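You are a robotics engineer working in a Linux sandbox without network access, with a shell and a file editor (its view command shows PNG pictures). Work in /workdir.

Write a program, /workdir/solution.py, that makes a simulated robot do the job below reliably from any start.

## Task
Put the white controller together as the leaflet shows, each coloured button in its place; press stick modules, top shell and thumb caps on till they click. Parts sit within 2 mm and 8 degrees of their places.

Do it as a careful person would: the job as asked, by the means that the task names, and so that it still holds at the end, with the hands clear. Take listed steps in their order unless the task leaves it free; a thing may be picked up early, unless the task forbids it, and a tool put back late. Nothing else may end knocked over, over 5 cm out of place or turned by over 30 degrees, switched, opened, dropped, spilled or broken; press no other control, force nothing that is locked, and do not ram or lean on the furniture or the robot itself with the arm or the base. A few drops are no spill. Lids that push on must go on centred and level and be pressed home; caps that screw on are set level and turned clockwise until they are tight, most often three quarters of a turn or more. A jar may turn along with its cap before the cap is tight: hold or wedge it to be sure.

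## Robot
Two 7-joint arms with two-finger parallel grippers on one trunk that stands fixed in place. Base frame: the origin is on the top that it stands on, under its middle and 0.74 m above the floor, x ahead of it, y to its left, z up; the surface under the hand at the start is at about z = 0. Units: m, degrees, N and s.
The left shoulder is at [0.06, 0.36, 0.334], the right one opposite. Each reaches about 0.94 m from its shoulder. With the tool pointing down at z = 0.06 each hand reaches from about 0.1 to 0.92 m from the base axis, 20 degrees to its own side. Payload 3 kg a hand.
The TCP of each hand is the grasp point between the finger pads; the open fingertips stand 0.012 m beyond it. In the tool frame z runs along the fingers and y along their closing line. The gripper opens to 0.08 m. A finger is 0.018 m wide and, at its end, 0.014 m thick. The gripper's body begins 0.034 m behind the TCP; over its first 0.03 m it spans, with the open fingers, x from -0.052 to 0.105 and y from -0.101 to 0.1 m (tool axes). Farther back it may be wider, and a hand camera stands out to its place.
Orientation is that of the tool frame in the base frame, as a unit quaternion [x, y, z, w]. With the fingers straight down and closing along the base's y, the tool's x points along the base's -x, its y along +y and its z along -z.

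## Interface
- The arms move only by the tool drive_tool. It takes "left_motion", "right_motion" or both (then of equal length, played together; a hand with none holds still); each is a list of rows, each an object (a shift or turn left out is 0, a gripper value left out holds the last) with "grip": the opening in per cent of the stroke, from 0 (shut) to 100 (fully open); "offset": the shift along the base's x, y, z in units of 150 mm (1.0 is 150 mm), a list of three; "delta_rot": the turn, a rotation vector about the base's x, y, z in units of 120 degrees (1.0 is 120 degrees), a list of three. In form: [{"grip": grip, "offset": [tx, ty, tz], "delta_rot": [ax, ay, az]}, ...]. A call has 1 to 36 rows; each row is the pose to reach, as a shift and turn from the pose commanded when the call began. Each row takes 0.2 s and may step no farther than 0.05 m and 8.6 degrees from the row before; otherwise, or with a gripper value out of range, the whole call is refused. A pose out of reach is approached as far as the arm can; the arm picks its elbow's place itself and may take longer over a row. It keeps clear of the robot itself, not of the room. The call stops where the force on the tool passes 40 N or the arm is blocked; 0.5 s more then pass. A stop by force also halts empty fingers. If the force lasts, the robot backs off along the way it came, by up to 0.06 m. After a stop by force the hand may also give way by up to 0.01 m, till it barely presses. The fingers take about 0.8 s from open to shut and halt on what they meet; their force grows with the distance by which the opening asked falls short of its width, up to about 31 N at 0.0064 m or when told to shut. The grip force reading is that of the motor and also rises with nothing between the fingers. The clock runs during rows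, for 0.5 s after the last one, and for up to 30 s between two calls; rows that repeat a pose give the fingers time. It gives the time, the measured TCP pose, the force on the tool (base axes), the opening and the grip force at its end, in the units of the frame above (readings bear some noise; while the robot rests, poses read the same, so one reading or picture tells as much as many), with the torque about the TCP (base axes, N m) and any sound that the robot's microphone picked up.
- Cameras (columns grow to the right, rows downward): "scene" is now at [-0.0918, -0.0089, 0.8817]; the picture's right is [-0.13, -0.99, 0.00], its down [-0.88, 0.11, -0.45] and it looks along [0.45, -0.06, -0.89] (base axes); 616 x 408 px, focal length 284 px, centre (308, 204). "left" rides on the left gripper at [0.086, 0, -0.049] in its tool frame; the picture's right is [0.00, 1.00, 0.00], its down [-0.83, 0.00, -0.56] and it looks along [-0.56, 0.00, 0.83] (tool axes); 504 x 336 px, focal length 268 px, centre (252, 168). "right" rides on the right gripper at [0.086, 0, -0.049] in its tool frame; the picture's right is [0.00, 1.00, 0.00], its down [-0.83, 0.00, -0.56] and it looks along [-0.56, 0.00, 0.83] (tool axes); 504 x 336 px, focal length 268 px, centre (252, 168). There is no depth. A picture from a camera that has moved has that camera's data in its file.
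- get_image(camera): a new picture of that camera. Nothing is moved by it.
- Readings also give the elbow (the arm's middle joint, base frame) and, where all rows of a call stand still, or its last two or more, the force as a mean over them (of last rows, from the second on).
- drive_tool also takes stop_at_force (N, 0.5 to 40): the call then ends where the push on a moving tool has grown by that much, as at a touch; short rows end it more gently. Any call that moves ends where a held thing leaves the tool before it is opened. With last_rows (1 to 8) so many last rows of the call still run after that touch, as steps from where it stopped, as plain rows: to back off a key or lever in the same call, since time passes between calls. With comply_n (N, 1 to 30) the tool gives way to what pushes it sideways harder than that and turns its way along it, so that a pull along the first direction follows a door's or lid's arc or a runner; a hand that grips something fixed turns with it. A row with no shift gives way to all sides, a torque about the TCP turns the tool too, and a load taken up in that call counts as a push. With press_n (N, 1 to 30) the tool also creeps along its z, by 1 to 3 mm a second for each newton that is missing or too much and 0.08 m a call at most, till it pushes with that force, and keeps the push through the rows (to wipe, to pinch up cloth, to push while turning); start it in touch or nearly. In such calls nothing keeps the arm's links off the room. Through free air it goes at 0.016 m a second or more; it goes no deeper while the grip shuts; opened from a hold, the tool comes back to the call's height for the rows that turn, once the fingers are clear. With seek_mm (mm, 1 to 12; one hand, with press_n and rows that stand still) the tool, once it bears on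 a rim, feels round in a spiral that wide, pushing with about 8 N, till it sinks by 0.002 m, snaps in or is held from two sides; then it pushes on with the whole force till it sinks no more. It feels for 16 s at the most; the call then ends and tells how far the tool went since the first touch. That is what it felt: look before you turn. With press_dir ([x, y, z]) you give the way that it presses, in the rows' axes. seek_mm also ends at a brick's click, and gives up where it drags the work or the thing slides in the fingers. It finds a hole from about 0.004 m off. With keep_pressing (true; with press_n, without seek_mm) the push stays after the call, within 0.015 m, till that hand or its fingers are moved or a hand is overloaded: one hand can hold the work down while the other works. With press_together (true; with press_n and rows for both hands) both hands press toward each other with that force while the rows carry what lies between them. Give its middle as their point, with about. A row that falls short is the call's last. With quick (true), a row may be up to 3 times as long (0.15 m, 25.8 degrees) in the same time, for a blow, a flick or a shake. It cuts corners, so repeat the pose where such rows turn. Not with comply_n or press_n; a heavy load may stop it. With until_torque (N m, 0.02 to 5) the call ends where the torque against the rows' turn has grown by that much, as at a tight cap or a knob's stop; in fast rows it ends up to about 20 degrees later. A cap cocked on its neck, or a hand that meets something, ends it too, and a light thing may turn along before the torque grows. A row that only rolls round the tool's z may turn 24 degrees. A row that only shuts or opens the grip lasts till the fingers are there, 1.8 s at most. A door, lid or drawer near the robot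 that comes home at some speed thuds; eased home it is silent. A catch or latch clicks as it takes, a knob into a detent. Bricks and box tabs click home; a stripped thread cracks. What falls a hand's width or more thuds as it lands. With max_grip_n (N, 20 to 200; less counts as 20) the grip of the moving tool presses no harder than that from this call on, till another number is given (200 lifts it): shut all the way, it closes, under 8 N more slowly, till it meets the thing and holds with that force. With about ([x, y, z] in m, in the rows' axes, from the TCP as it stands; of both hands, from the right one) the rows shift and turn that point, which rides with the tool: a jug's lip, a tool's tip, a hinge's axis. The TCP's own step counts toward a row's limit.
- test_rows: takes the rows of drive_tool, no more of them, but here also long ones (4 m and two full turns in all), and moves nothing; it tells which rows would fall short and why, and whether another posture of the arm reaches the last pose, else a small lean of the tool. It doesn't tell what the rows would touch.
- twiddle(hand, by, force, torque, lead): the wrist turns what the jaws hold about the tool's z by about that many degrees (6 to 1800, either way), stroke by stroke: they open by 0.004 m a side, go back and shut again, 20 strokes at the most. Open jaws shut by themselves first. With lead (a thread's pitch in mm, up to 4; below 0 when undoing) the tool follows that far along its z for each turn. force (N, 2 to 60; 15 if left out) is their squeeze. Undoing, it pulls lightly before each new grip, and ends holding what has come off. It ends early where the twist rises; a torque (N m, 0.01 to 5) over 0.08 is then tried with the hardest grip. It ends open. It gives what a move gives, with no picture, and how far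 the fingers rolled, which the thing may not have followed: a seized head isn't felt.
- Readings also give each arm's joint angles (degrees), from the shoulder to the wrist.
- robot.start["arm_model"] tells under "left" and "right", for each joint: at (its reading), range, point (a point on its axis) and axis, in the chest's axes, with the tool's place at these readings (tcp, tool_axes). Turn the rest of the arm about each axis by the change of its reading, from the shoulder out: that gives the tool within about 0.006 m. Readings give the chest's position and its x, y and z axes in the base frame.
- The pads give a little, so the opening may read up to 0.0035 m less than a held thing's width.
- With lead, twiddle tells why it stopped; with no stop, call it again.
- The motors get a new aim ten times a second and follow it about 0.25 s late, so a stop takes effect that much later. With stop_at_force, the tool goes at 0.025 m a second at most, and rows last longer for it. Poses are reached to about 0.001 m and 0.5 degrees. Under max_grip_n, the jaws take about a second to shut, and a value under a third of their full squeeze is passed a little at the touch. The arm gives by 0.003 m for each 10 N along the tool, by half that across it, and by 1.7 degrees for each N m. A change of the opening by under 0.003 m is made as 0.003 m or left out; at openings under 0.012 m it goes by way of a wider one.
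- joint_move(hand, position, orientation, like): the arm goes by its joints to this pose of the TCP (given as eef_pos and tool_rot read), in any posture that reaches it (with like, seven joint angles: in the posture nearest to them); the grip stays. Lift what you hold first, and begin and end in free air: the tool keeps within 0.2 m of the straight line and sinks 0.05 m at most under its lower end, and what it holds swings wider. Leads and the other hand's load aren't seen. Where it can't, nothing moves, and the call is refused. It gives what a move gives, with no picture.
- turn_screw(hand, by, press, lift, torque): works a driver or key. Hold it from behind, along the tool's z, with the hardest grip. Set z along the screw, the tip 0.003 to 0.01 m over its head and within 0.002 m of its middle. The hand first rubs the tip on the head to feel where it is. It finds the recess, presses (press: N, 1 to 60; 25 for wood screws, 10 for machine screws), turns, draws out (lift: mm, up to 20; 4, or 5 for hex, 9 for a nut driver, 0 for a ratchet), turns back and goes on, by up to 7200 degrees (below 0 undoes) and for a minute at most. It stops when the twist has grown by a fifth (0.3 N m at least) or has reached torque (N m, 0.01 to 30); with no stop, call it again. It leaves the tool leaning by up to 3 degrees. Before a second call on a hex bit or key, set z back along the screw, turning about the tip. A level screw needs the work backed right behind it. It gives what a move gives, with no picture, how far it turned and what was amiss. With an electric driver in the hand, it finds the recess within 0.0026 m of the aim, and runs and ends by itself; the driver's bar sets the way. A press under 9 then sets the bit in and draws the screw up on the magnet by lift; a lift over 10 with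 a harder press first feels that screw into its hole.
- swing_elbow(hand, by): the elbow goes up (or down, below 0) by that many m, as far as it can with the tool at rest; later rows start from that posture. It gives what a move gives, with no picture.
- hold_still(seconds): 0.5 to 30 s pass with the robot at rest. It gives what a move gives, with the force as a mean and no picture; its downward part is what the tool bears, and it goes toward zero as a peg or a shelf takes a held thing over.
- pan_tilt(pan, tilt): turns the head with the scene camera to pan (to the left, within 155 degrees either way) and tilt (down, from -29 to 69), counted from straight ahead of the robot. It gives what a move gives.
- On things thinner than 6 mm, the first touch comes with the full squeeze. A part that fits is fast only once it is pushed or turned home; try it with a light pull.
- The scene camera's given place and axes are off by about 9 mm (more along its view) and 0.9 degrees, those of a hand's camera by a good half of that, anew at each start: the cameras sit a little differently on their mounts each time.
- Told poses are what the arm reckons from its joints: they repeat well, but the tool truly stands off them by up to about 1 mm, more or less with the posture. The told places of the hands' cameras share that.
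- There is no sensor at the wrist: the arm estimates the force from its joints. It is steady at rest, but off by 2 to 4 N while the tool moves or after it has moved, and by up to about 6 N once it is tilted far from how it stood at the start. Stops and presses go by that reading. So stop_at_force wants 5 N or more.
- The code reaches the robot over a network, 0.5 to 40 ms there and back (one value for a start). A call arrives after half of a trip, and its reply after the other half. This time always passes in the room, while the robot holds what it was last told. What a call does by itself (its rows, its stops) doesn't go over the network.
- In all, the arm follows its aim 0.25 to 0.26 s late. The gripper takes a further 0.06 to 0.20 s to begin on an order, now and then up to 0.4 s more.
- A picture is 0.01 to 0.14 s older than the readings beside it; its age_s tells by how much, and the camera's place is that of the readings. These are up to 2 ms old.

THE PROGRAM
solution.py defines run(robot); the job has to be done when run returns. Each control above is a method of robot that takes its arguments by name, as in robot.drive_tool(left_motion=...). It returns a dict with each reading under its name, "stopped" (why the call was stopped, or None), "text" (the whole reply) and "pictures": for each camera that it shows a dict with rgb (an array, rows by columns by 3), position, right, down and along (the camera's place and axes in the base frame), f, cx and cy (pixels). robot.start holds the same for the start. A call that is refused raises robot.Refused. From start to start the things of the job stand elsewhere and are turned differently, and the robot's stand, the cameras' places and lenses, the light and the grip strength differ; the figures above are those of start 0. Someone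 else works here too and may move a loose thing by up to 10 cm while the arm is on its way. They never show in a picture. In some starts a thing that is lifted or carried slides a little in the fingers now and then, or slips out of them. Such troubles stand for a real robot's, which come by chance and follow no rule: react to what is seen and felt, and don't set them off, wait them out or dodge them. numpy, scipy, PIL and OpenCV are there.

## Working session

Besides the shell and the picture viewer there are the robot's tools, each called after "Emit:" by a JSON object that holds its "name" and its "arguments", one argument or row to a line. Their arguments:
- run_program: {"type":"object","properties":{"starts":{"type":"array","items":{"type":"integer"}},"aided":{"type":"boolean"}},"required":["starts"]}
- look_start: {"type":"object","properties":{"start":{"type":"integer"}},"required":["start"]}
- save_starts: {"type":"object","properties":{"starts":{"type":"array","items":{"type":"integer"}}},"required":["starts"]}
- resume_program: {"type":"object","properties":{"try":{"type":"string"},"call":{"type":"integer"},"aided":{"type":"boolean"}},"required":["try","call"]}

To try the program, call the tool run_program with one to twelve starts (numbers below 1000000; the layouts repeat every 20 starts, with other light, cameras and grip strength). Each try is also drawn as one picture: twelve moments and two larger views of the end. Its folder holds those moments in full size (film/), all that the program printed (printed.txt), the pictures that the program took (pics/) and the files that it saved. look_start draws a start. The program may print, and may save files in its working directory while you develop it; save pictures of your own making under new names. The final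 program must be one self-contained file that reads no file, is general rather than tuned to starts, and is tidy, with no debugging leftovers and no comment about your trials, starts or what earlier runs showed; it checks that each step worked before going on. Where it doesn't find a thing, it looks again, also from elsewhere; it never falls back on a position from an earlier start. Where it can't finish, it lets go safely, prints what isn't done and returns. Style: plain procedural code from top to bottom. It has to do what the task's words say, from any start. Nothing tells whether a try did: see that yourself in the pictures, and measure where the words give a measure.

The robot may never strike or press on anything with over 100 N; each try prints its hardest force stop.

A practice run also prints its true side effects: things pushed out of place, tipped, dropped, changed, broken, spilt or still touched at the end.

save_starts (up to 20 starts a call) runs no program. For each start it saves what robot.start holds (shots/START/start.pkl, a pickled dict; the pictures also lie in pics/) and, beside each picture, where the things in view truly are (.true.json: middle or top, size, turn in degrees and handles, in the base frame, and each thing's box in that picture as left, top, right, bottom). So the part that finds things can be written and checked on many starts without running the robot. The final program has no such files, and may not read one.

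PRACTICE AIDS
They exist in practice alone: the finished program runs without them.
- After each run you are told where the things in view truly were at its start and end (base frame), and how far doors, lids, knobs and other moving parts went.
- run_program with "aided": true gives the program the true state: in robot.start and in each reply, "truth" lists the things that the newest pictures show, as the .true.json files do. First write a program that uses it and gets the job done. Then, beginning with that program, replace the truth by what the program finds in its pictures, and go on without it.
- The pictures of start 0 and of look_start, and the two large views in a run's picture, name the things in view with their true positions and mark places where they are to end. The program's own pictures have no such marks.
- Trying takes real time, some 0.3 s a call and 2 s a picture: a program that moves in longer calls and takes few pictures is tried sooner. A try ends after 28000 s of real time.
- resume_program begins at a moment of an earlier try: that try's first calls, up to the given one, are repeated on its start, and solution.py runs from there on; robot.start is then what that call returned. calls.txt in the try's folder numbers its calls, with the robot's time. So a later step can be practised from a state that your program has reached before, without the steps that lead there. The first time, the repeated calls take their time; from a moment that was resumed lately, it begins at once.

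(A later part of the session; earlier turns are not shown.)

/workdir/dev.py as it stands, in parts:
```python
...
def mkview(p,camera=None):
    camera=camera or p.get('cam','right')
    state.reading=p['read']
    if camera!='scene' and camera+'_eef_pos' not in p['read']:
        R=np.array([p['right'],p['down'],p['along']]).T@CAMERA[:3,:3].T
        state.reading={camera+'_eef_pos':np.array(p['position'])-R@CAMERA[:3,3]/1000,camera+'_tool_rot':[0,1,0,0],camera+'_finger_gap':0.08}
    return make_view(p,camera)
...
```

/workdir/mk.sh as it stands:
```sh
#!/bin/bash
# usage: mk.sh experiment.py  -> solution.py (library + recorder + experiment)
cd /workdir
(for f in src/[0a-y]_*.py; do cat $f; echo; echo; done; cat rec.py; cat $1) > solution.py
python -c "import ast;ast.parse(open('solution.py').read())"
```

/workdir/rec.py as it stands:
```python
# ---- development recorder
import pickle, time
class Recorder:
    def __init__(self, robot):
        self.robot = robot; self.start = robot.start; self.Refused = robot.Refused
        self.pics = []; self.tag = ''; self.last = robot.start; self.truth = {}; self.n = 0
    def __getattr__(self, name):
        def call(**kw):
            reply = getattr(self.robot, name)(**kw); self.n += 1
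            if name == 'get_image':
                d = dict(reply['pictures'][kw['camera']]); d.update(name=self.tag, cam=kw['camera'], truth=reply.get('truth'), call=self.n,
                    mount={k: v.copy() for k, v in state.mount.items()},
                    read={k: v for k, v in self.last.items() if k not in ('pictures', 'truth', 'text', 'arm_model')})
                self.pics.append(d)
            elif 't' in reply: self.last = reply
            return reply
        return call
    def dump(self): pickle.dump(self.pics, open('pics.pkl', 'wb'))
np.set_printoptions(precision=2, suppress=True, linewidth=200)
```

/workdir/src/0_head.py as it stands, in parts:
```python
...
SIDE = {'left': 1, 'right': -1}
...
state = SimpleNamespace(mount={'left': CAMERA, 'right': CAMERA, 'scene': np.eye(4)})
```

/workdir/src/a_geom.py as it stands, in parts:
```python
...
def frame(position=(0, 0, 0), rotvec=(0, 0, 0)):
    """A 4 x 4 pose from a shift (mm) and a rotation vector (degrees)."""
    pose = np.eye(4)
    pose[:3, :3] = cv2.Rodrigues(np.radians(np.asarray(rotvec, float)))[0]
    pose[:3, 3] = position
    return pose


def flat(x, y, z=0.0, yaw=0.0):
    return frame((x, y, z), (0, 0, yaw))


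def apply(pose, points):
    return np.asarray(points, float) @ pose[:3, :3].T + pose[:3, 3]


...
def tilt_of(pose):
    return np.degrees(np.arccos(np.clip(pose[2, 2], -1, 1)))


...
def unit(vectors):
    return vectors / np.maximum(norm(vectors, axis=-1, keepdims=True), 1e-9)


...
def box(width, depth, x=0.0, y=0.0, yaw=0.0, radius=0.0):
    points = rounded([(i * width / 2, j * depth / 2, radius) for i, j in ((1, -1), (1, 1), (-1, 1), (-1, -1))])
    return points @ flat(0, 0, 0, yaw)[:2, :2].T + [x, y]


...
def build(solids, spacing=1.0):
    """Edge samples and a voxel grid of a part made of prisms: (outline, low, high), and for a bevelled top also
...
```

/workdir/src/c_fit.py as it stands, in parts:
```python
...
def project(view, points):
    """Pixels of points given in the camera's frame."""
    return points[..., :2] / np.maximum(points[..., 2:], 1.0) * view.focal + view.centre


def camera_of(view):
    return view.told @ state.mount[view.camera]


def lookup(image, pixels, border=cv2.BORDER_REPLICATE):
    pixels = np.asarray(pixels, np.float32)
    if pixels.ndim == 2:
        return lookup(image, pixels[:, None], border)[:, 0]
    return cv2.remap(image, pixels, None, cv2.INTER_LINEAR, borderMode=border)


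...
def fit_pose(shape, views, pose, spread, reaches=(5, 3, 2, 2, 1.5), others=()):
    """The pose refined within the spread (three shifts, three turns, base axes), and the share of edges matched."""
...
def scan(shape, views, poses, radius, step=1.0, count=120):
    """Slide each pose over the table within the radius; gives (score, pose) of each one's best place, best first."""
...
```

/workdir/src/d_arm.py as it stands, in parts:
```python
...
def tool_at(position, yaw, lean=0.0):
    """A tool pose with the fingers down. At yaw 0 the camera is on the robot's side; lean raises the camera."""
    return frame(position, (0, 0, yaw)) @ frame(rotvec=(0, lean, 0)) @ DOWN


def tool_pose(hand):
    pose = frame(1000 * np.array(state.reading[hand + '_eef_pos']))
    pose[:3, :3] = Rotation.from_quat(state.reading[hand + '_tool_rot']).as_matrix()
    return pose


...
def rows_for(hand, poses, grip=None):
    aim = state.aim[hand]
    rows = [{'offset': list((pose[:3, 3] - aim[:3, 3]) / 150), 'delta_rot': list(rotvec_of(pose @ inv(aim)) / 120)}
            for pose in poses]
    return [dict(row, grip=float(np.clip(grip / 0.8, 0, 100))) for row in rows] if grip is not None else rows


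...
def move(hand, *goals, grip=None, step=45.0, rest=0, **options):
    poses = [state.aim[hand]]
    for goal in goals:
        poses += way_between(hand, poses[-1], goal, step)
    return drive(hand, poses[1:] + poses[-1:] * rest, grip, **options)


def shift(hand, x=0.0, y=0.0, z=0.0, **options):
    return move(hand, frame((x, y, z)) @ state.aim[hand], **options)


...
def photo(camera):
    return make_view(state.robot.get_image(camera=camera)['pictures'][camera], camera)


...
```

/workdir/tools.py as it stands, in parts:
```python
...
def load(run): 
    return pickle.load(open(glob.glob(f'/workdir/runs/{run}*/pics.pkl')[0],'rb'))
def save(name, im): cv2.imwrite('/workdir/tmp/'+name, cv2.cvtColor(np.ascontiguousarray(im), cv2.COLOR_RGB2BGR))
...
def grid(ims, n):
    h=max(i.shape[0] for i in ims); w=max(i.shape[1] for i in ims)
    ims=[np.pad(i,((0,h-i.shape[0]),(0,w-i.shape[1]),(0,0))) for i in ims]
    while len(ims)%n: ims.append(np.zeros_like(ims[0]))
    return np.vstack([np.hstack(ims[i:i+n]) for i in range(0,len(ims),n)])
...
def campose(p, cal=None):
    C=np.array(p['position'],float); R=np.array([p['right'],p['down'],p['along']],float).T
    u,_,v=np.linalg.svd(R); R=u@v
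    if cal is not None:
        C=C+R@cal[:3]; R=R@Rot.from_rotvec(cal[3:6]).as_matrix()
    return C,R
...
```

View /workdir/tmp/scenes.png

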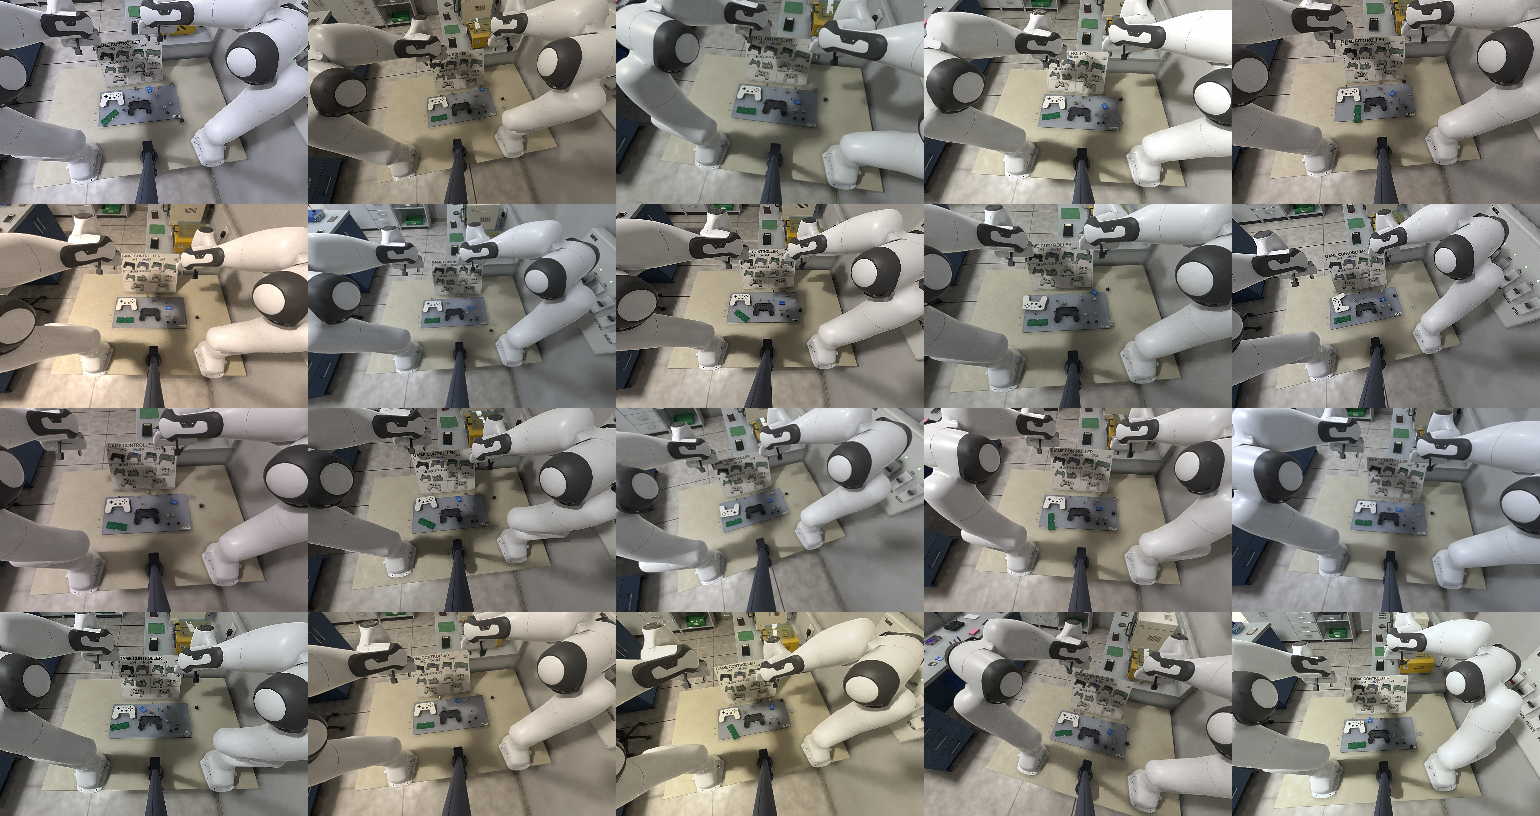

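```bash
cd /workdir && cat > exp/e4.py <<'E'
def say(h,what):
    r=state.reading
    extra={k:str(v)[:150 if k!='stopped' else 20] for k,v in r.items() if not any(k.startswith(a) for a in ('left_','right_','chest','head','text','pictures','truth','right joints','left joints','stops so','stopped in')) and v is not None}
    print('   ',what,tool_pose(h)[:3,3],np.round(r[h+'_joint angles']).astype(int),extra)
def run(robot):
    R=state.robot=Recorder(robot); state.reading=robot.start; state.aim={h:tool_pose(h) for h in SIDE}
    try: work()
    finally: R.dump()
def work():
    h='right'
    for g in SIDE:
        say(g,'start')
        park=tool_at((420,450*SIDE[g],330),-45*SIDE[g])
        move(g,park); say(g,'park')
        state.reading=state.robot.joint_move(hand=g,position=list(park[:3,3]/1000),orientation=list(Rotation.from_matrix(park[:3,:3]).as_quat()),like=[15*SIDE[g],-30,0,150,0,60,-45]); say(g,'like')
        state.aim[g]=tool_pose(g)
    for lean in (0,-20,-26,-32,-40,40,46,52,58,64,70):
        x=400 if lean>0 else 520
        move(h,frame((0,0,60))@state.aim[h],tool_at((x,-370,70),0,lean),grip=20)
        move(h,tool_at((x,-370,45),0,lean),rest=1)
        ok=move(h,tool_at((x,-370,5),0,lean),step=1.9,stop_at_force=6)
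        a=np.radians(lean)
        say(h,'lean %d ok %s fingers at %.1f torque %s F %s'%(lean,ok,12*np.cos(a)+9*abs(np.sin(a))-1,state.reading['right_torque'],state.reading['right_contact_force']))
        if lean in (-32,64): photo('scene')
    shift(h,z=100)
    t=time.time()
    poses=[tool_at((330,-100,90),90),tool_at((330,-100,20),90),tool_at((330,-100,90),200),tool_at((330,-100,90),280),tool_at((230,-250,90),180)]
    for n in (3,4,5): print({k:v for k,v in state.robot.test_rows(right_motion=rows_for(h,poses[:n])).items()})
    print(time.time()-t)
E
./mk.sh exp/e4.py; python - <<'E'
import pickle,numpy as np
for s in range(20):
    S=pickle.load(open('/workdir/shots/%d/start.pkl'%s,'rb')); print(s,S['left_eef_pos'],S['right_eef_pos'],np.round(S['left_joint angles']).astype(int),np.round(S['right_joint angles']).astype(int))
E
```

```text
0 [0.5869, 0.2915, 0.2941] [0.5713, -0.1126, 0.3474] [  5   0   2 125   0  56   7] [ 21   3   5 113   0  64  26]
1 [0.5552, 0.0715, 0.2932] [0.5561, -0.3927, 0.3367] [ 25   6   5 116  -1  57  31] [ -4  -9   0 128   0  61  -4]
2 [0.6161, 0.1922, 0.2789] [0.476, -0.2069, 0.325] [ 12   9   4 116  -1  56  17] [ 10 -18  10 139   4  59  17]
3 [0.5203, 0.2061, 0.2914] [0.5356, -0.1817, 0.3495] [ 13  -8   6 134   1  54  18] [ 15  -8   6 125   1  63  20]
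4 [0.5682, 0.2088, 0.3143] [0.5782, -0.2476, 0.3089] [ 11  -2   5 124   0  58  16] [  8  -2   4 124   0  58  12]
5 [0.471, 0.2795, 0.3271] [0.5063, -0.2329, 0.2565] [  6 -22   4 142   2  60  10] [  0  -9  16 140   3  48  14]
6 [0.538, 0.3078, 0.2941] [0.5598, -0.1128, 0.2886] [  5  -9   2 135   0  54   6] [ 21   4   5 120   0  56  27]
7 [0.4887, 0.1975, 0.3144] [0.5476, -0.2101, 0.2471] [ 10 -14  10 137   3  57  18] [ 12   0   5 132   0  48  17]
8 [0.5615, 0.2848, 0.2483] [0.5376, -0.1554, 0.305] [  4  -1   4 133   0  48   8] [ 18  -3   5 126   0  57  23]
9 [0.4779, 0.349, 0.2726] [0.5566, -0.1642, 0.2603] [ -1 -18   2 147   1  50   1] [ 17   2   5 127   0  51  22]
10 [0.5648, 0.4049, 0.3011] [0.5295, -0.1254, 0.3303] [ -6  -5   0 129   0  56  -5] [ 21  -4   6 123   0  60  26]
11 [0.5807, 0.1867, 0.3257] [0.4996, -0.2215, 0.2465] [ 14   1   5 119   0  61  18] [-18 -10  36 142   8  47  12]
12 [0.6341, 0.2216, 0.2551] [0.5262, -0.247, 0.3162] [  7  12   7 115  -2  53  15] [  9 -11   5 133   1  57  13]
13 [0.6344, 0.2639, 0.2827] [0.6335, -0.2408, 0.2788] [  5   9   5 115  -1  56  10] [  6  10   6 115  -1  56  13]
14 [0.586, 0.2993, 0.3365] [0.5371, -0.1684, 0.3277] [  4  -3   3 122   0  62   6] [ 16  -5   6 126   1  60  21]
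15 [0.5769, 0.292, 0.2859] [0.5037, -0.2128, 0.2548] [  5  -1   2 128   0  54   8] [-18 -10  36 140   7  48  13]
16 [0.4678, 0.2704, 0.308] [0.5688, -0.1871, 0.331] [  7 -21   5 144   2  56  11] [ 14  -2   4 121   0  61  19]
17 [0.4661, 0.2975, 0.3479] [0.4656, -0.1364, 0.2463] [  6 -25   3 142   1  63   8] [ 24  -8   5 141   1  46  28]
18 [0.5579, 0.2191, 0.3208] [0.5658, -0.2507, 0.3173] [ 11  -4   5 125   0  59  16] [  7  -4   5 126   0  58  12]
19 [0.5517, 0.3835, 0.2593] [0.6491, -0.1308, 0.3484] [ -2  -4   0 135   0  49  -3] [18 14  4 98 -1 68 22]
```

Emit:
{"name": "run_program", "arguments": {
  "starts": [0]
}}

```text
start 0: the program ran to its end; ended at 72 s after 43 calls; force stops 0; side effects: none; picture: runs/012_start0/film.png
truly, at the start (base frame, m): rumble motor middle [0.468, 0.047, 0.019], turned 63.0 degrees; rumble motor middle [0.399, -0.095, 0.019], turned -167.0 degrees; controller battery middle [0.454, -0.05, 0.011], turned -166.0 degrees; controller board middle [0.272, 0.227, 0.011], turned 129.0 degrees; button pad middle [0.482, -0.224, 0.009], turned -94.0 degrees; direction pad middle [0.196, -0.236, 0.009], turned -86.0 degrees; stick module middle [0.3, -0.138, 0.015], turned -66.0 degrees; top shell middle [0.398, 0.21, 0.016], turned -90.0 degrees; controller leaflet middle [0.614, 0.052, 0.133], turned -87.0 degrees; seal tester power switch middle [0.855, -0.156, 0.198], turned to -12.0 degrees (shut -12.0, open 12.0); seal tester test button middle [0.9, -0.157, 0.198], slid to -0.0 (shut 0.0, open 0.003); work tray middle [0.345, 0.03, 0.008], turned -90.0 degrees; lower shell middle [0.316, 0.03, 0.017], turned -90.0 degrees; phone middle [0.95, 0.0, 0.145], turned 87.0 degrees; seal tester middle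 [0.95, -0.296, 0.197], turned -180.0 degrees
truly, at the end (base frame, m): rumble motor middle [0.468, 0.047, 0.019], turned 63.0 degrees; rumble motor middle [0.399, -0.095, 0.019], turned -167.0 degrees; controller battery middle [0.454, -0.05, 0.011], turned -166.0 degrees; controller board middle [0.272, 0.227, 0.011], turned 129.0 degrees; button pad middle [0.482, -0.224, 0.009], turned -94.0 degrees; direction pad middle [0.196, -0.236, 0.009], turned -86.0 degrees; stick module middle [0.323, -0.181, 0.015], turned -135.0 degrees; stick module middle [0.3, -0.138, 0.015], turned -66.0 degrees; top shell middle [0.398, 0.21, 0.016], turned -90.0 degrees; thumb cap middle [0.257, -0.15, 0.014], turned -90.0 degrees; work tray middle [0.345, 0.03, 0.008], turned -90.0 degrees; lower shell middle [0.316, 0.03, 0.017], turned -90.0 degrees
truly, parts that move: seal tester power switch turns from -12 (shut) to 12 (open) degrees: -12 at the start, -12 to -12 on the way, -12 at the end; seal tester test button slides from 0 (shut) to 3 (open) mm: -0 at the start, -0 to -0 on the way, -0 at the end
, trunk or arm so far': '39 N'}
    lean 46 ok False fingers at 13.8 torque [-0.09, 0.3, -0.01] F [0.4, -0.7, -1.4] [ 403.3 -371.3   22.3] [-13  30  11 132  -7  64   5] {'stopped': 'stopped in row 16 (r', 't': '48.5', 'the right forearm leant on something, up to 43 N': '', 'hardest press of base, trunk or arm so far': '42 N'}
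    lean 52 ok False fingers at 13.5 torque [-0.07, 0.44, 0.09] F [-0.7, 0.2, -2.8] [ 400.4 -370.    14.7] [-12  35  10 126  -7  71   5] {'stopped': 'stopped in row 20 (r', 't': '55.1', 'hardest press of base, trunk or arm so far': '42 N'}
    lean 58 ok False fingers at 13.0 torque [-0.28, -0.03, 0.07] F [-0.5, 0.0, 0.2] [ 399.9 -369.6   20. ] [-11  38  10 122  -6  79   4] {'stopped': 'stopped in row 16 (r', 't': '61.1', 'hardest press of base, trunk or arm so far': '42 N'}
    lean 64 ok False fingers at 12.3 torque [-0.21, 0.16, 0.22] F [-0.4, 0.5, -1.2] [ 400.2 -370.3   27.1] [-10  41   9 118  -6  86   4] {'stopped': 'stopped in row 12 (r', 't': '66.1', 'hardest press of base, trunk or arm so far': '42 N'}
    lean 70 ok False fingers at 11.6 torque [-0.11, 0.2, 0.1] F [-0.4, -0.8, -0.6] [ 400.1 -370.5   33.3] [-10  44   8 114  -5  93   4] {'stopped': 'stopped in row 9 (ri', 't': '70.7', 'hardest press of base, trunk or arm so far': '42 N'}
{'stopped': None, 'text': 'right hand would fall short: row 3 (row 3: joint 7 at its end (1 is at the shoulder); short by 0.007 m and 26.0 degrees; another posture of the arm reaches the last pose)', 'right hand would fall short': 'row 3 (row 3: joint 7 at its end (1 is at the shoulder); short by 0.007 m and 26.0 degrees; another posture of the arm reaches the last pose)', 'pictures': {}}
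{'stopped': None, 'text': 'right hand would fall short: row 3, 4 (row 3: joint 7 at its end (1 is at the shoulder); short by 0.007 m and 26.0 degrees; another posture of the arm reaches the last pose)', 'right hand would fall short': 'row 3, 4 (row 3: joint 7 at its end (1 is at the shoulder); short by 0.007 m and 26.0 degrees; another posture of the arm reaches the last pose)', 'pictures': {}}
{'stopped': None, 'text': 'right hand would fall short: row 3, 4, 5 (row 3: joint 7 at its end (1 is at the shoulder); short by 0.007 m and 26.0 degrees; another posture of the arm reaches the last pose)', 'right hand would fall short': 'row 3, 4, 5 (row 3: joint 7 at its end (1 is at the shoulder); short by 0.007 m and 26.0 degrees; another posture of the arm reaches the last pose)', 'pictures': {}}
3.7966086864471436
```

```bash
cd /workdir && cat runs/012_start0/printed.txt | head -17
```

```text
    start [586.9 291.5 294.1] [  5   0   2 125   0  56   7] {'t': '0.0', 'arm_model': "{'left': {'at': [5.03, -0.47, 2.39, 124.97, 0.03, 55.49, 7.32], 'range': [[-164.0, 164.0], [-99.0, 99.0], [-164.0, 164.0], [6.0, 174.0], [-164.0, 164."}
    park [419.5 449.6 329.9] [  0 -32 -13 150  -8  62 -53] {'t': '1.8'}
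    like [419.6 449.4 329.9] [  0 -32 -13 150  -8  62 -52] {'t': '2.5'}
    start [ 571.4 -112.9  347.4] [ 21   3   5 113   0  64  26] {'t': '2.5'}
    park [ 419.4 -449.9  330.2] [  8 -34 -20 150 -12  63 -49] {'t': '4.9'}
    like [ 420.2 -450.4  330. ] [-11 -31  -3 150  -2  62 -57] {'t': '6.2'}
    lean 0 ok False fingers at 11.0 torque [0.0, 0.15, -0.04] F [0.2, -0.7, -0.2] [ 519.7 -369.5   12.5] [ -6  27   3 142  -7  12   4] {'stopped': 'stopped in row 21 (r', 't': '14.6'}
    lean -20 ok False fingers at 13.4 torque [-0.01, 0.07, 0.02] F [-1.8, -0.4, 1.6] [ 519.7 -369.9   14.6] [  0  30  -3 151  -6 -21   4] {'stopped': 'stopped in row 19 (r', 't': '21.6'}
    lean -26 ok False fingers at 13.7 torque [0.0, 0.2, -0.07] F [-0.4, 0.2, 0.5] [ 520.8 -370.4   14.8] [  0  34  -3 152  -5 -31   3] {'stopped': 'stopped in row 20 (r', 't': '28.1'}
    lean -32 ok False fingers at 13.9 torque [0.03, 0.11, -0.06] F [-1.2, -0.9, 0.5] [ 521.3 -370.1   60. ] [ -3  26   1 156  -1 -33  -1] {'t': '31.6', 'right hand out of reach, approached as far as the arm can': 'row 5 (row 5: joint 6 at its end (1 is at the shoulder); short by 0.003 m and 1.0 degrees)'}
    lean -40 ok False fingers at 14.0 torque [0.07, -0.02, -0.12] F [0.2, 1.1, -1.2] [ 523.7 -369.5   95.3] [ -3  20   1 159  -2 -32  -1] {'t': '35.1', 'right hand out of reach, approached as far as the arm can': 'row 4 (row 4: joint 6 at its end (1 is at the shoulder); short by 0.004 m and 1.0 degrees)'}
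    lean 40 ok False fingers at 14.0 torque [-0.24, 0.19, -0.06] F [-1.0, 0.2, -1.1] [ 402.2 -371.5   34.9] [-20  25  17 137 -10  58   6] {'stopped': 'stopped in row 9 (ri', 't': '42.0', 'the right forearm leant on something, up to 41 N': '', 'hardest press of base, trunk or arm so far': '39 N'}
    lean 46 ok False fingers at 13.8 torque [-0.09, 0.3, -0.01] F [0.4, -0.7, -1.4] [ 403.3 -371.3   22.3] [-13  30  11 132  -7  64   5] {'stopped': 'stopped in row 16 (r', 't': '48.5', 'the right forearm leant on something, up to 43 N': '', 'hardest press of base, trunk or arm so far': '42 N'}
    lean 52 ok False fingers at 13.5 torque [-0.07, 0.44, 0.09] F [-0.7, 0.2, -2.8] [ 400.4 -370.    14.7] [-12  35  10 126  -7  71   5] {'stopped': 'stopped in row 20 (r', 't': '55.1', 'hardest press of base, trunk or arm so far': '42 N'}
    lean 58 ok False fingers at 13.0 torque [-0.28, -0.03, 0.07] F [-0.5, 0.0, 0.2] [ 399.9 -369.6   20. ] [-11  38  10 122  -6  79   4] {'stopped': 'stopped in row 16 (r', 't': '61.1', 'hardest press of base, trunk or arm so far': '42 N'}
    lean 64 ok False fingers at 12.3 torque [-0.21, 0.16, 0.22] F [-0.4, 0.5, -1.2] [ 400.2 -370.3   27.1] [-10  41   9 118  -6  86   4] {'stopped': 'stopped in row 12 (r', 't': '66.1', 'hardest press of base, trunk or arm so far': '42 N'}
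    lean 70 ok False fingers at 11.6 torque [-0.11, 0.2, 0.1] F [-0.4, -0.8, -0.6] [ 400.1 -370.5   33.3] [-10  44   8 114  -5  93   4] {'stopped': 'stopped in row 9 (ri', 't': '70.7', 'hardest press of base, trunk or arm so far': '42 N'}
```

View /workdir/runs/012_start0/film.png

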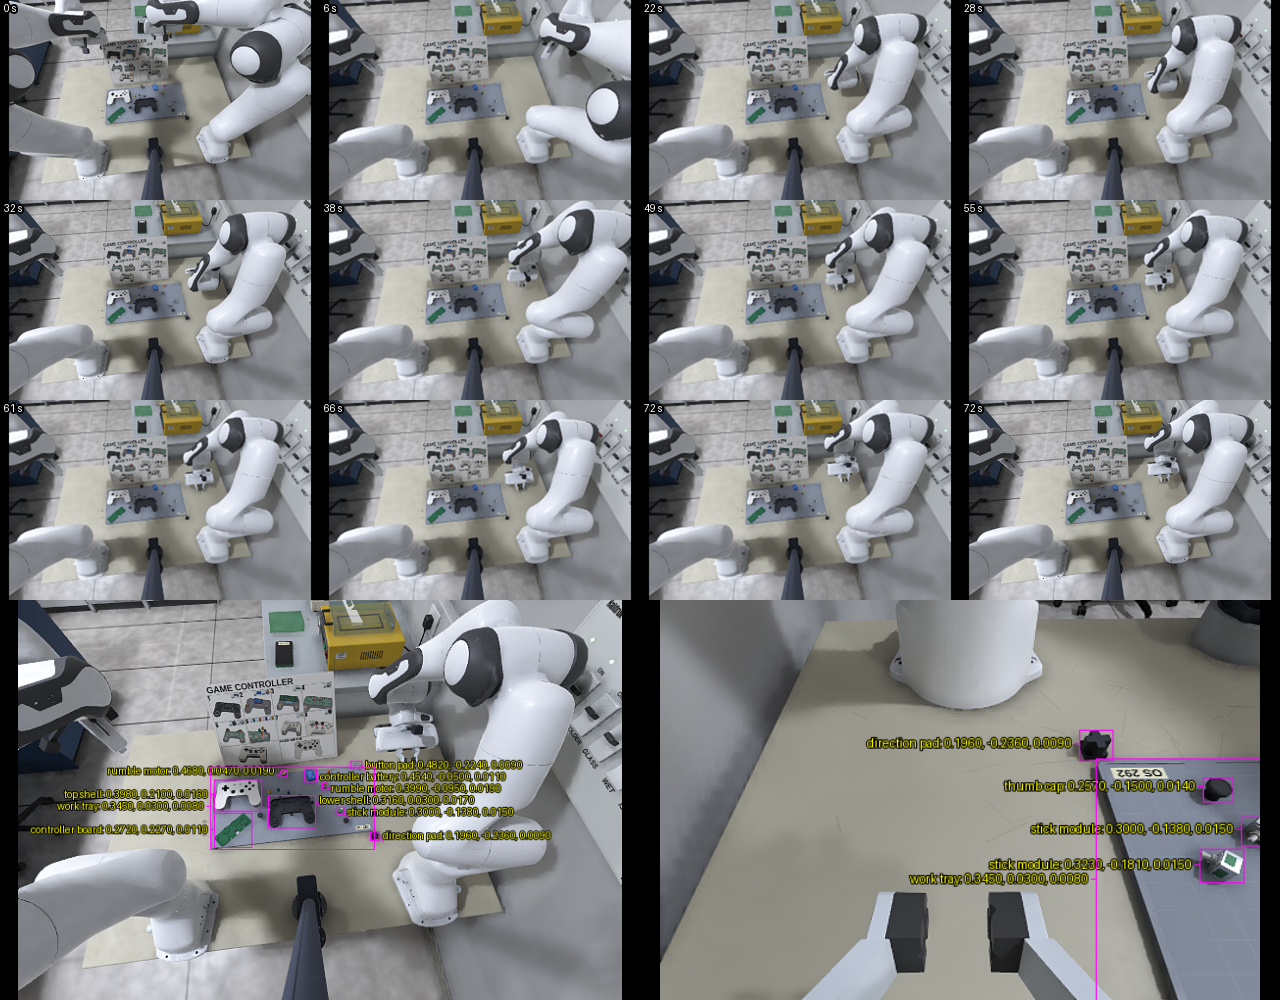

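```bash
cd /workdir && ls runs/012_start0/film runs/012_start0/pics; sed -n 18,32p runs/012_start0/calls.txt | cut -c1-400; python - <<'E'
import cv2,glob,numpy as np
f=sorted(glob.glob('/workdir/runs/012_start0/film/*.png')); print(f)
ims=[cv2.imread(x) for x in f if 'scene' in x or True][5:8]
print([i.shape for i in ims])
cv2.imwrite('/workdir/tmp/f.png',np.hstack([cv2.resize(i[0:330,280:616],None,fx=1.6,fy=1.6,interpolation=cv2.INTER_CUBIC) for i in ims]))
E
```

```text
runs/012_start0/film:
00_0s.png
01_6s.png
02_22s.png
03_28s.png
04_32s.png
05_38s.png
06_49s.png
07_55s.png
08_61s.png
09_66s.png
10_72s.png
11_72s.png

runs/012_start0/pics:
000_left.json
000_left.png
000_right.json
000_right.png
000_scene.json
000_scene.png
021_scene.json
021_scene.png
046_scene.json
046_scene.png
18 33.0 s drive_tool
19 33.7 s drive_tool
20 35.1 s drive_tool
21 38.1 s drive_tool
22 39.0 s drive_tool
23 42.0 s drive_tool
24 43.2 s drive_tool
25 44.1 s drive_tool
26 48.5 s drive_tool
27 49.7 s drive_tool
28 50.6 s drive_tool
29 55.1 s drive_tool
30 56.4 s drive_tool
31 57.3 s drive_tool
32 61.1 s drive_tool
['/workdir/runs/012_start0/film/00_0s.png', '/workdir/runs/012_start0/film/01_6s.png', '/workdir/runs/012_start0/film/02_22s.png', '/workdir/runs/012_start0/film/03_28s.png', '/workdir/runs/012_start0/film/04_32s.png', '/workdir/runs/012_start0/film/05_38s.png', '/workdir/runs/012_start0/film/06_49s.png', '/workdir/runs/012_start0/film/07_55s.png', '/workdir/runs/012_start0/film/08_61s.png', '/workdir/runs/012_start0/film/09_66s.png', '/workdir/runs/012_start0/film/10_72s.png', '/workdir/runs/012_start0/film/11_72s.png']
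[(400, 640, 3), (400, 640, 3), (400, 640, 3)]
```

View /workdir/tmp/f.png

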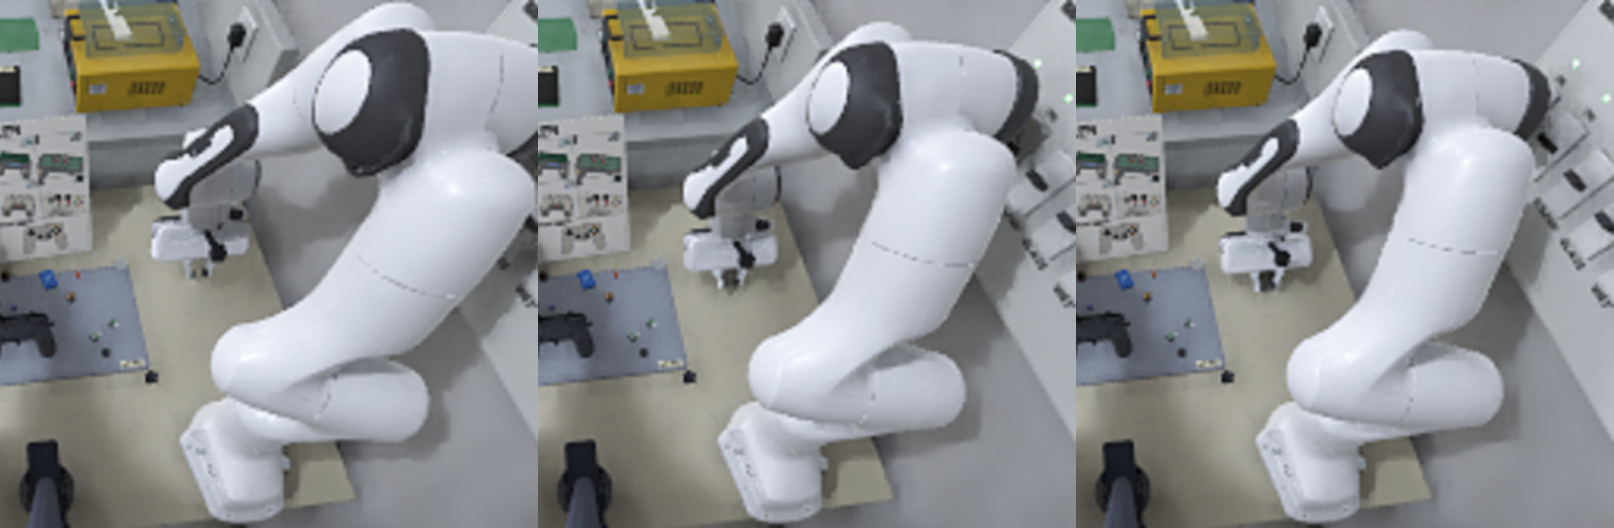

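```bash
cd /workdir && cat > exp/e5.py <<'E'
def run(robot):
    R=state.robot=Recorder(robot); state.reading=robot.start; state.aim={h:tool_pose(h) for h in SIDE}
    try: work()
    finally: R.dump()
def work():
    R=state.robot
    move('left',tool_at((420,450,330),-45))
    move('right',tool_at((400,50,200),90))
    for pan,tilt in ((-60,35),(-100,40),(70,40)):
        state.reading=R.pan_tilt(pan=pan,tilt=tilt); photo('scene')
    for pos,yaw,lean in (((480,-100,330),-30,-40),((420,-150,400),-60,-45),((380,-150,150),-60,-45)):
        print(move('right',tool_at(pos,yaw,lean),rest=2),state.reading['right_joint angles']); photo('right')
    move('right',tool_at((520,-150,300),60))
    for pos,yaw,lean in (((300,100,400),-90,-45),((250,100,550),-90,-55),((300,50,200),-90,-55)):
        print(move('left',tool_at(pos,yaw,lean),rest=2),state.reading['left_joint angles']); photo('left')
E
./mk.sh exp/e5.py
```

```text
(no output)
```

Emit:
{"name": "run_program", "arguments": {
  "starts": [0]
}}

```text
start 0: the program ran to its end; ended at 31 s after 21 calls; force stops 0; side effects: none; picture: runs/013_start0/film.png
truly, at the start (base frame, m): rumble motor middle [0.468, 0.047, 0.019], turned 63.0 degrees; rumble motor middle [0.399, -0.095, 0.019], turned -167.0 degrees; controller battery middle [0.454, -0.05, 0.011], turned -166.0 degrees; controller board middle [0.272, 0.227, 0.011], turned 129.0 degrees; button pad middle [0.482, -0.224, 0.009], turned -94.0 degrees; direction pad middle [0.196, -0.236, 0.009], turned -86.0 degrees; stick module middle [0.3, -0.138, 0.015], turned -66.0 degrees; top shell middle [0.398, 0.21, 0.016], turned -90.0 degrees; controller leaflet middle [0.614, 0.052, 0.133], turned -87.0 degrees; seal tester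 power switch middle [0.855, -0.156, 0.198], turned to -12.0 degrees (shut -12.0, open 12.0); seal tester test button middle [0.9, -0.157, 0.198], slid to -0.0 (shut 0.0, open 0.003); work tray middle [0.345, 0.03, 0.008], turned -90.0 degrees; lower shell middle [0.316, 0.03, 0.017], turned -90.0 degrees; phone middle [0.95, 0.0, 0.145], turned 87.0 degrees; seal tester middle [0.95, -0.296, 0.197], turned -180.0 degrees
truly, at the end (base frame, m): rumble motor middle [0.468, 0.047, 0.019], turned 63.0 degrees; rumble motor middle [0.399, -0.095, 0.019], turned -167.0 degrees; controller battery middle [0.454, -0.05, 0.011], turned -166.0 degrees; controller board middle [0.272, 0.227, 0.011], turned 129.0 degrees; button pad middle [0.482, -0.224, 0.009], turned -94.0 degrees; yellow button middle [0.397, 0.1, 0.016], turned -143.0 degrees; purple button middle [0.388, 0.034, 0.016], turned 165.0 degrees; orange button middle [0.456, -0.118, 0.016], turned -125.0 degrees; teal button middle [0.403, 0.069, 0.016], turned -32.0 degrees; direction pad middle [0.196, -0.236, 0.009], turned -86.0 degrees; stick module middle [0.323, -0.181, 0.015], turned -135.0 degrees; stick module middle [0.3, -0.138, 0.015], turned -66.0 degrees; top shell middle [0.398, 0.21, 0.016], turned -90.0 degrees; thumb cap middle [0.31, 0.135, 0.014], turned 81.0 degrees; thumb cap middle [0.257, -0.15, 0.014], turned -90.0 degrees; lower shell middle [0.316, 0.03, 0.017], turned -90.0 degrees
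truly, parts that move: seal tester power switch turns from -12 (shut) to 12 (open) degrees: -12 at the start, -12 to -12 on the way, -12 at the end; seal tester test button slides from 0 (shut) to 3 (open) mm: -0 at the start, -0 to -0 on the way, -0 at the end
True [22.1, -14.0, 18.5, 139.7, -46.3, 48.8, 100.6]
True [23.7, -20.9, 22.4, 134.1, -36.2, 80.3, 115.1]
True [-41.8, -34.8, 95.9, 152.3, -10.9, 41.8, 119.0]
True [43.6, -54.4, -7.9, 164.3, 39.8, 47.0, -74.5]
True [44.2, -65.5, -5.5, 153.5, 41.1, 58.5, -61.4]
True [76.8, -19.3, -33.0, 164.2, 106.0, 29.0, -146.2]
```

```bash
cd /workdir && cat > t1.py <<'E'
from dev import *
P=load('013')
save('wall.png',grid([p['rgb'] if p['cam']=='scene' else p['rgb'][::-1,::-1] for p in P],3))
E
python t1.py
```

```text
(no output)
```

View /workdir/tmp/wall.png

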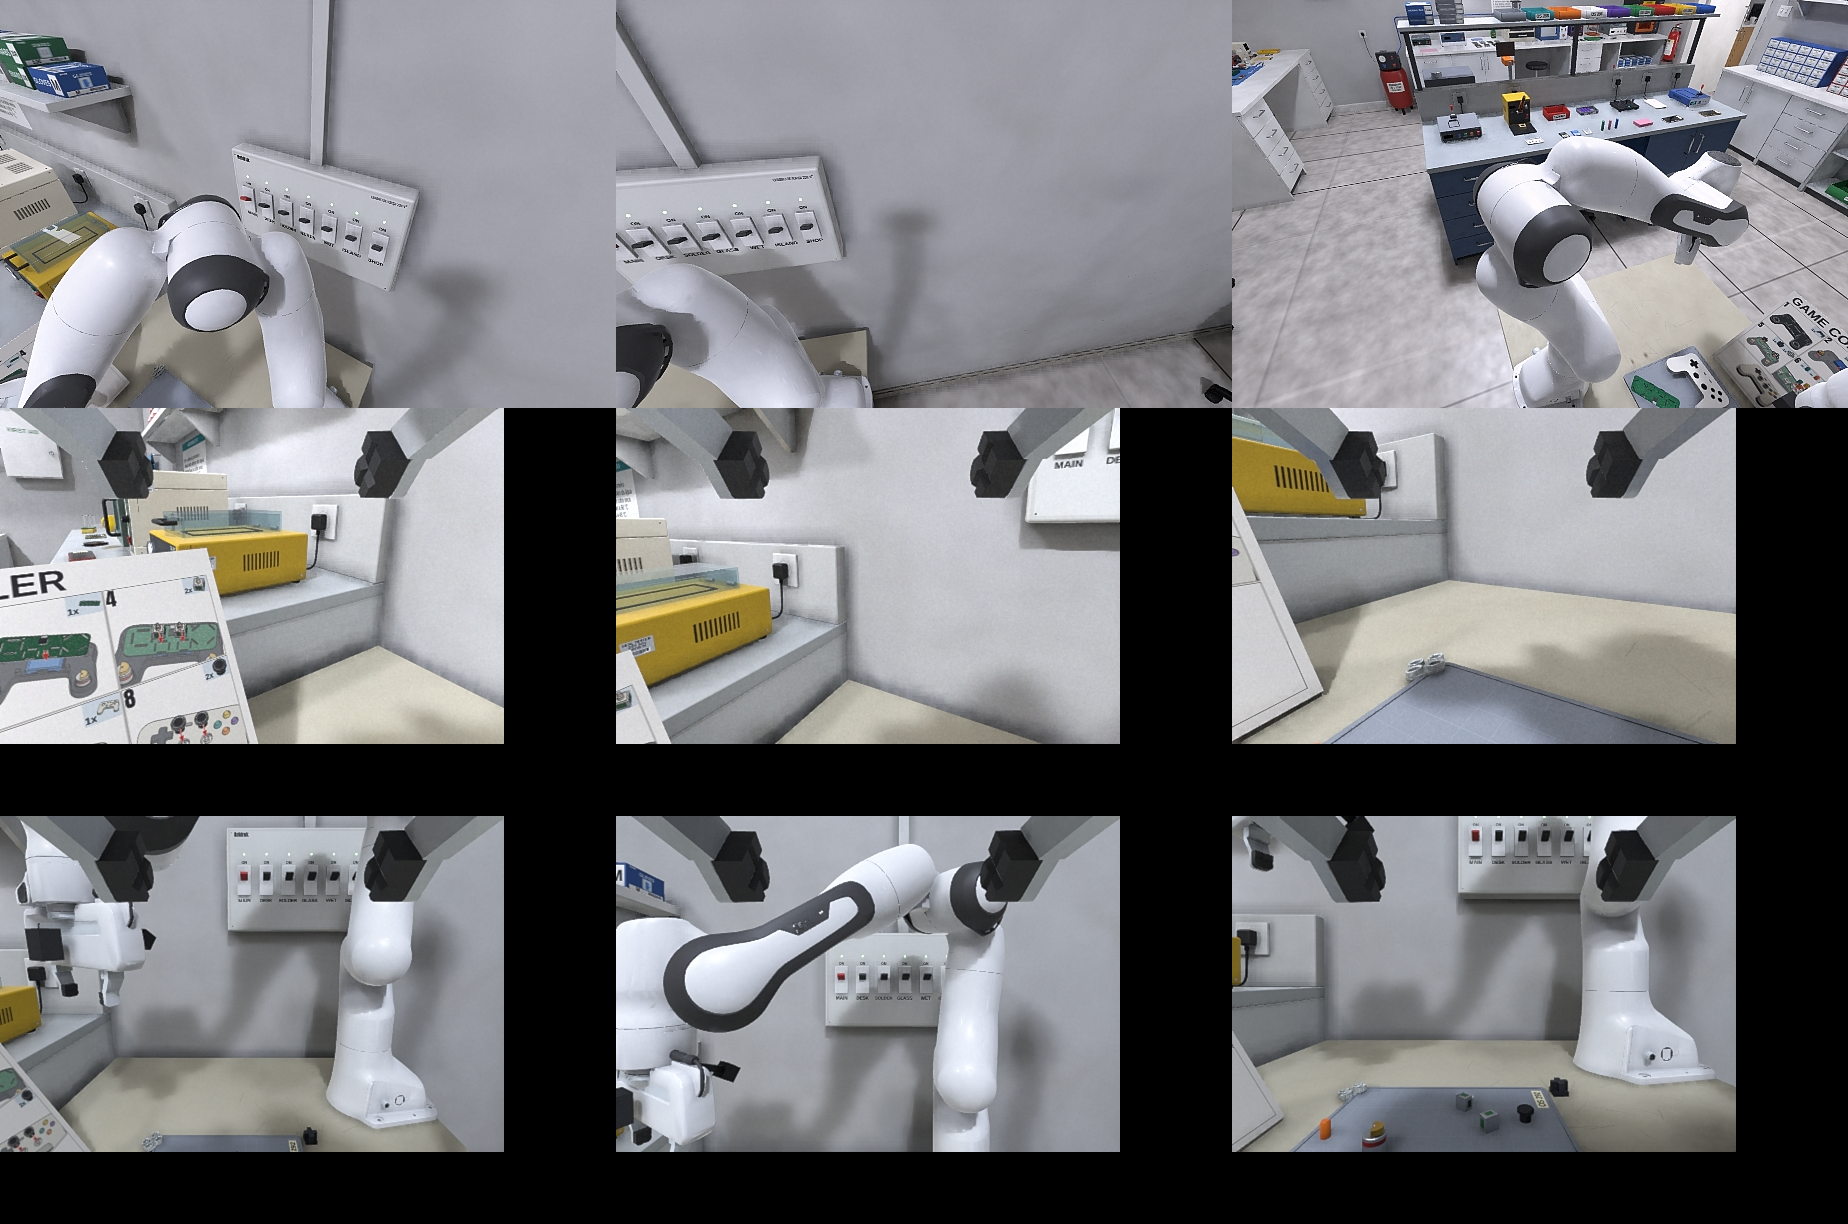

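```bash
cd /workdir && cat > t1.py <<'E'
from dev import *
from tools import campose, back
P=load('013')
def ray(i,u,v):
    p=P[i]
    if p['cam']!='scene': u,v=503-u,335-v
    C,R=campose(p); return C,unit(R@[(u-p['cx'])/p['f'],(v-p['cy'])/p['f'],1])
def tri(*obs):
    A=np.zeros((3,3));b=np.zeros(3)
    for o in obs:
        C,d=ray(*o); M=np.eye(3)-np.outer(d,d); A+=M; b+=M@C
    return 1000*np.linalg.solve(A,b)
bl=tri((6,228,114),(7,211,209),(4,411,113),(8,226,79)); print('bottom left',bl)
print('top left',tri((0,232,150),(6,228,12),(7,211,117)))
for o in ((0,415,193),(0,388,290)):
    C,d=ray(*o); print(1000*(C+d*(bl[1]/1000-C[1])/d[1]))
print('table corner',tri((3,379,238),(4,233,272),(5,217,173),(6,116,241),(8,92,225)))
print('main switch',tri((0,246,198),(6,244,60),(7,225,160),(8,243,19)))
E
python t1.py
```

```text
bottom left [ 364.81 -572.49  379.05]
top left [ 359.2  -541.52  635.65]
[ -59.41 -572.49  635.56]
[ -54.67 -572.49  351.59]
table corner [ 716.47 -569.63   -7.12]
main switch [ 320.27 -527.58  517.48]
```

```bash
cd /workdir
cat > t1.py <<'E'
from dev import *
P=load('009')
state.mount['right']=np.array([[-0.01154, -0.82773, -0.56105, 80.94855], [0.99992, -0.00663, -0.01079, -4.71996], [0.00521, -0.56113, 0.82774, -46.22472], [0.0, 0.0, 0.0, 1.0]])
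V=[mkview(p,'right') for p in P[:5]]
sheet=build([(box(420,297,0,148.5),-3,0)],4.0)
pose=flat(515,3,0,-90)@frame(rotvec=(63,0,0))
pose=scan(sheet,V,[pose],20)[0][1]
pose,m=fit_pose(sheet,V,pose,[5,5,2,1,1,1],(8,5,3,2,2)); print(pose[:3,3],tilt_of(pose),m)
u,v=np.meshgrid(np.arange(-230,230,.5),np.arange(310,-15,-.5))
X=apply(pose,np.dstack([u,v,0*u]))
ims=[]
for w in V:
    px=project(w,apply(inv(camera_of(w)),X)); ims.append(lookup(w.rgb,px,cv2.BORDER_CONSTANT)); print(camera_of(w)[:3,3],camera_of(w)[:3,2])
save('leaf.png',grid(ims[:4],2))
E
python t1.py
```

```text
[526.29  -2.46   4.1 ] 60.73006034468157 0.7828408374884224
[521.69  55.56 290.25] [ 0.89 -0.01 -0.45]
[521.89 -54.46 289.54] [ 0.89 -0.01 -0.45]
[ 521.79 -154.98  289.68] [ 0.89 -0.01 -0.45]
[483.29 144.79 215.36] [ 0.89 -0.01 -0.45]
[483.59  45.17 215.89] [ 0.89 -0.01 -0.45]
```

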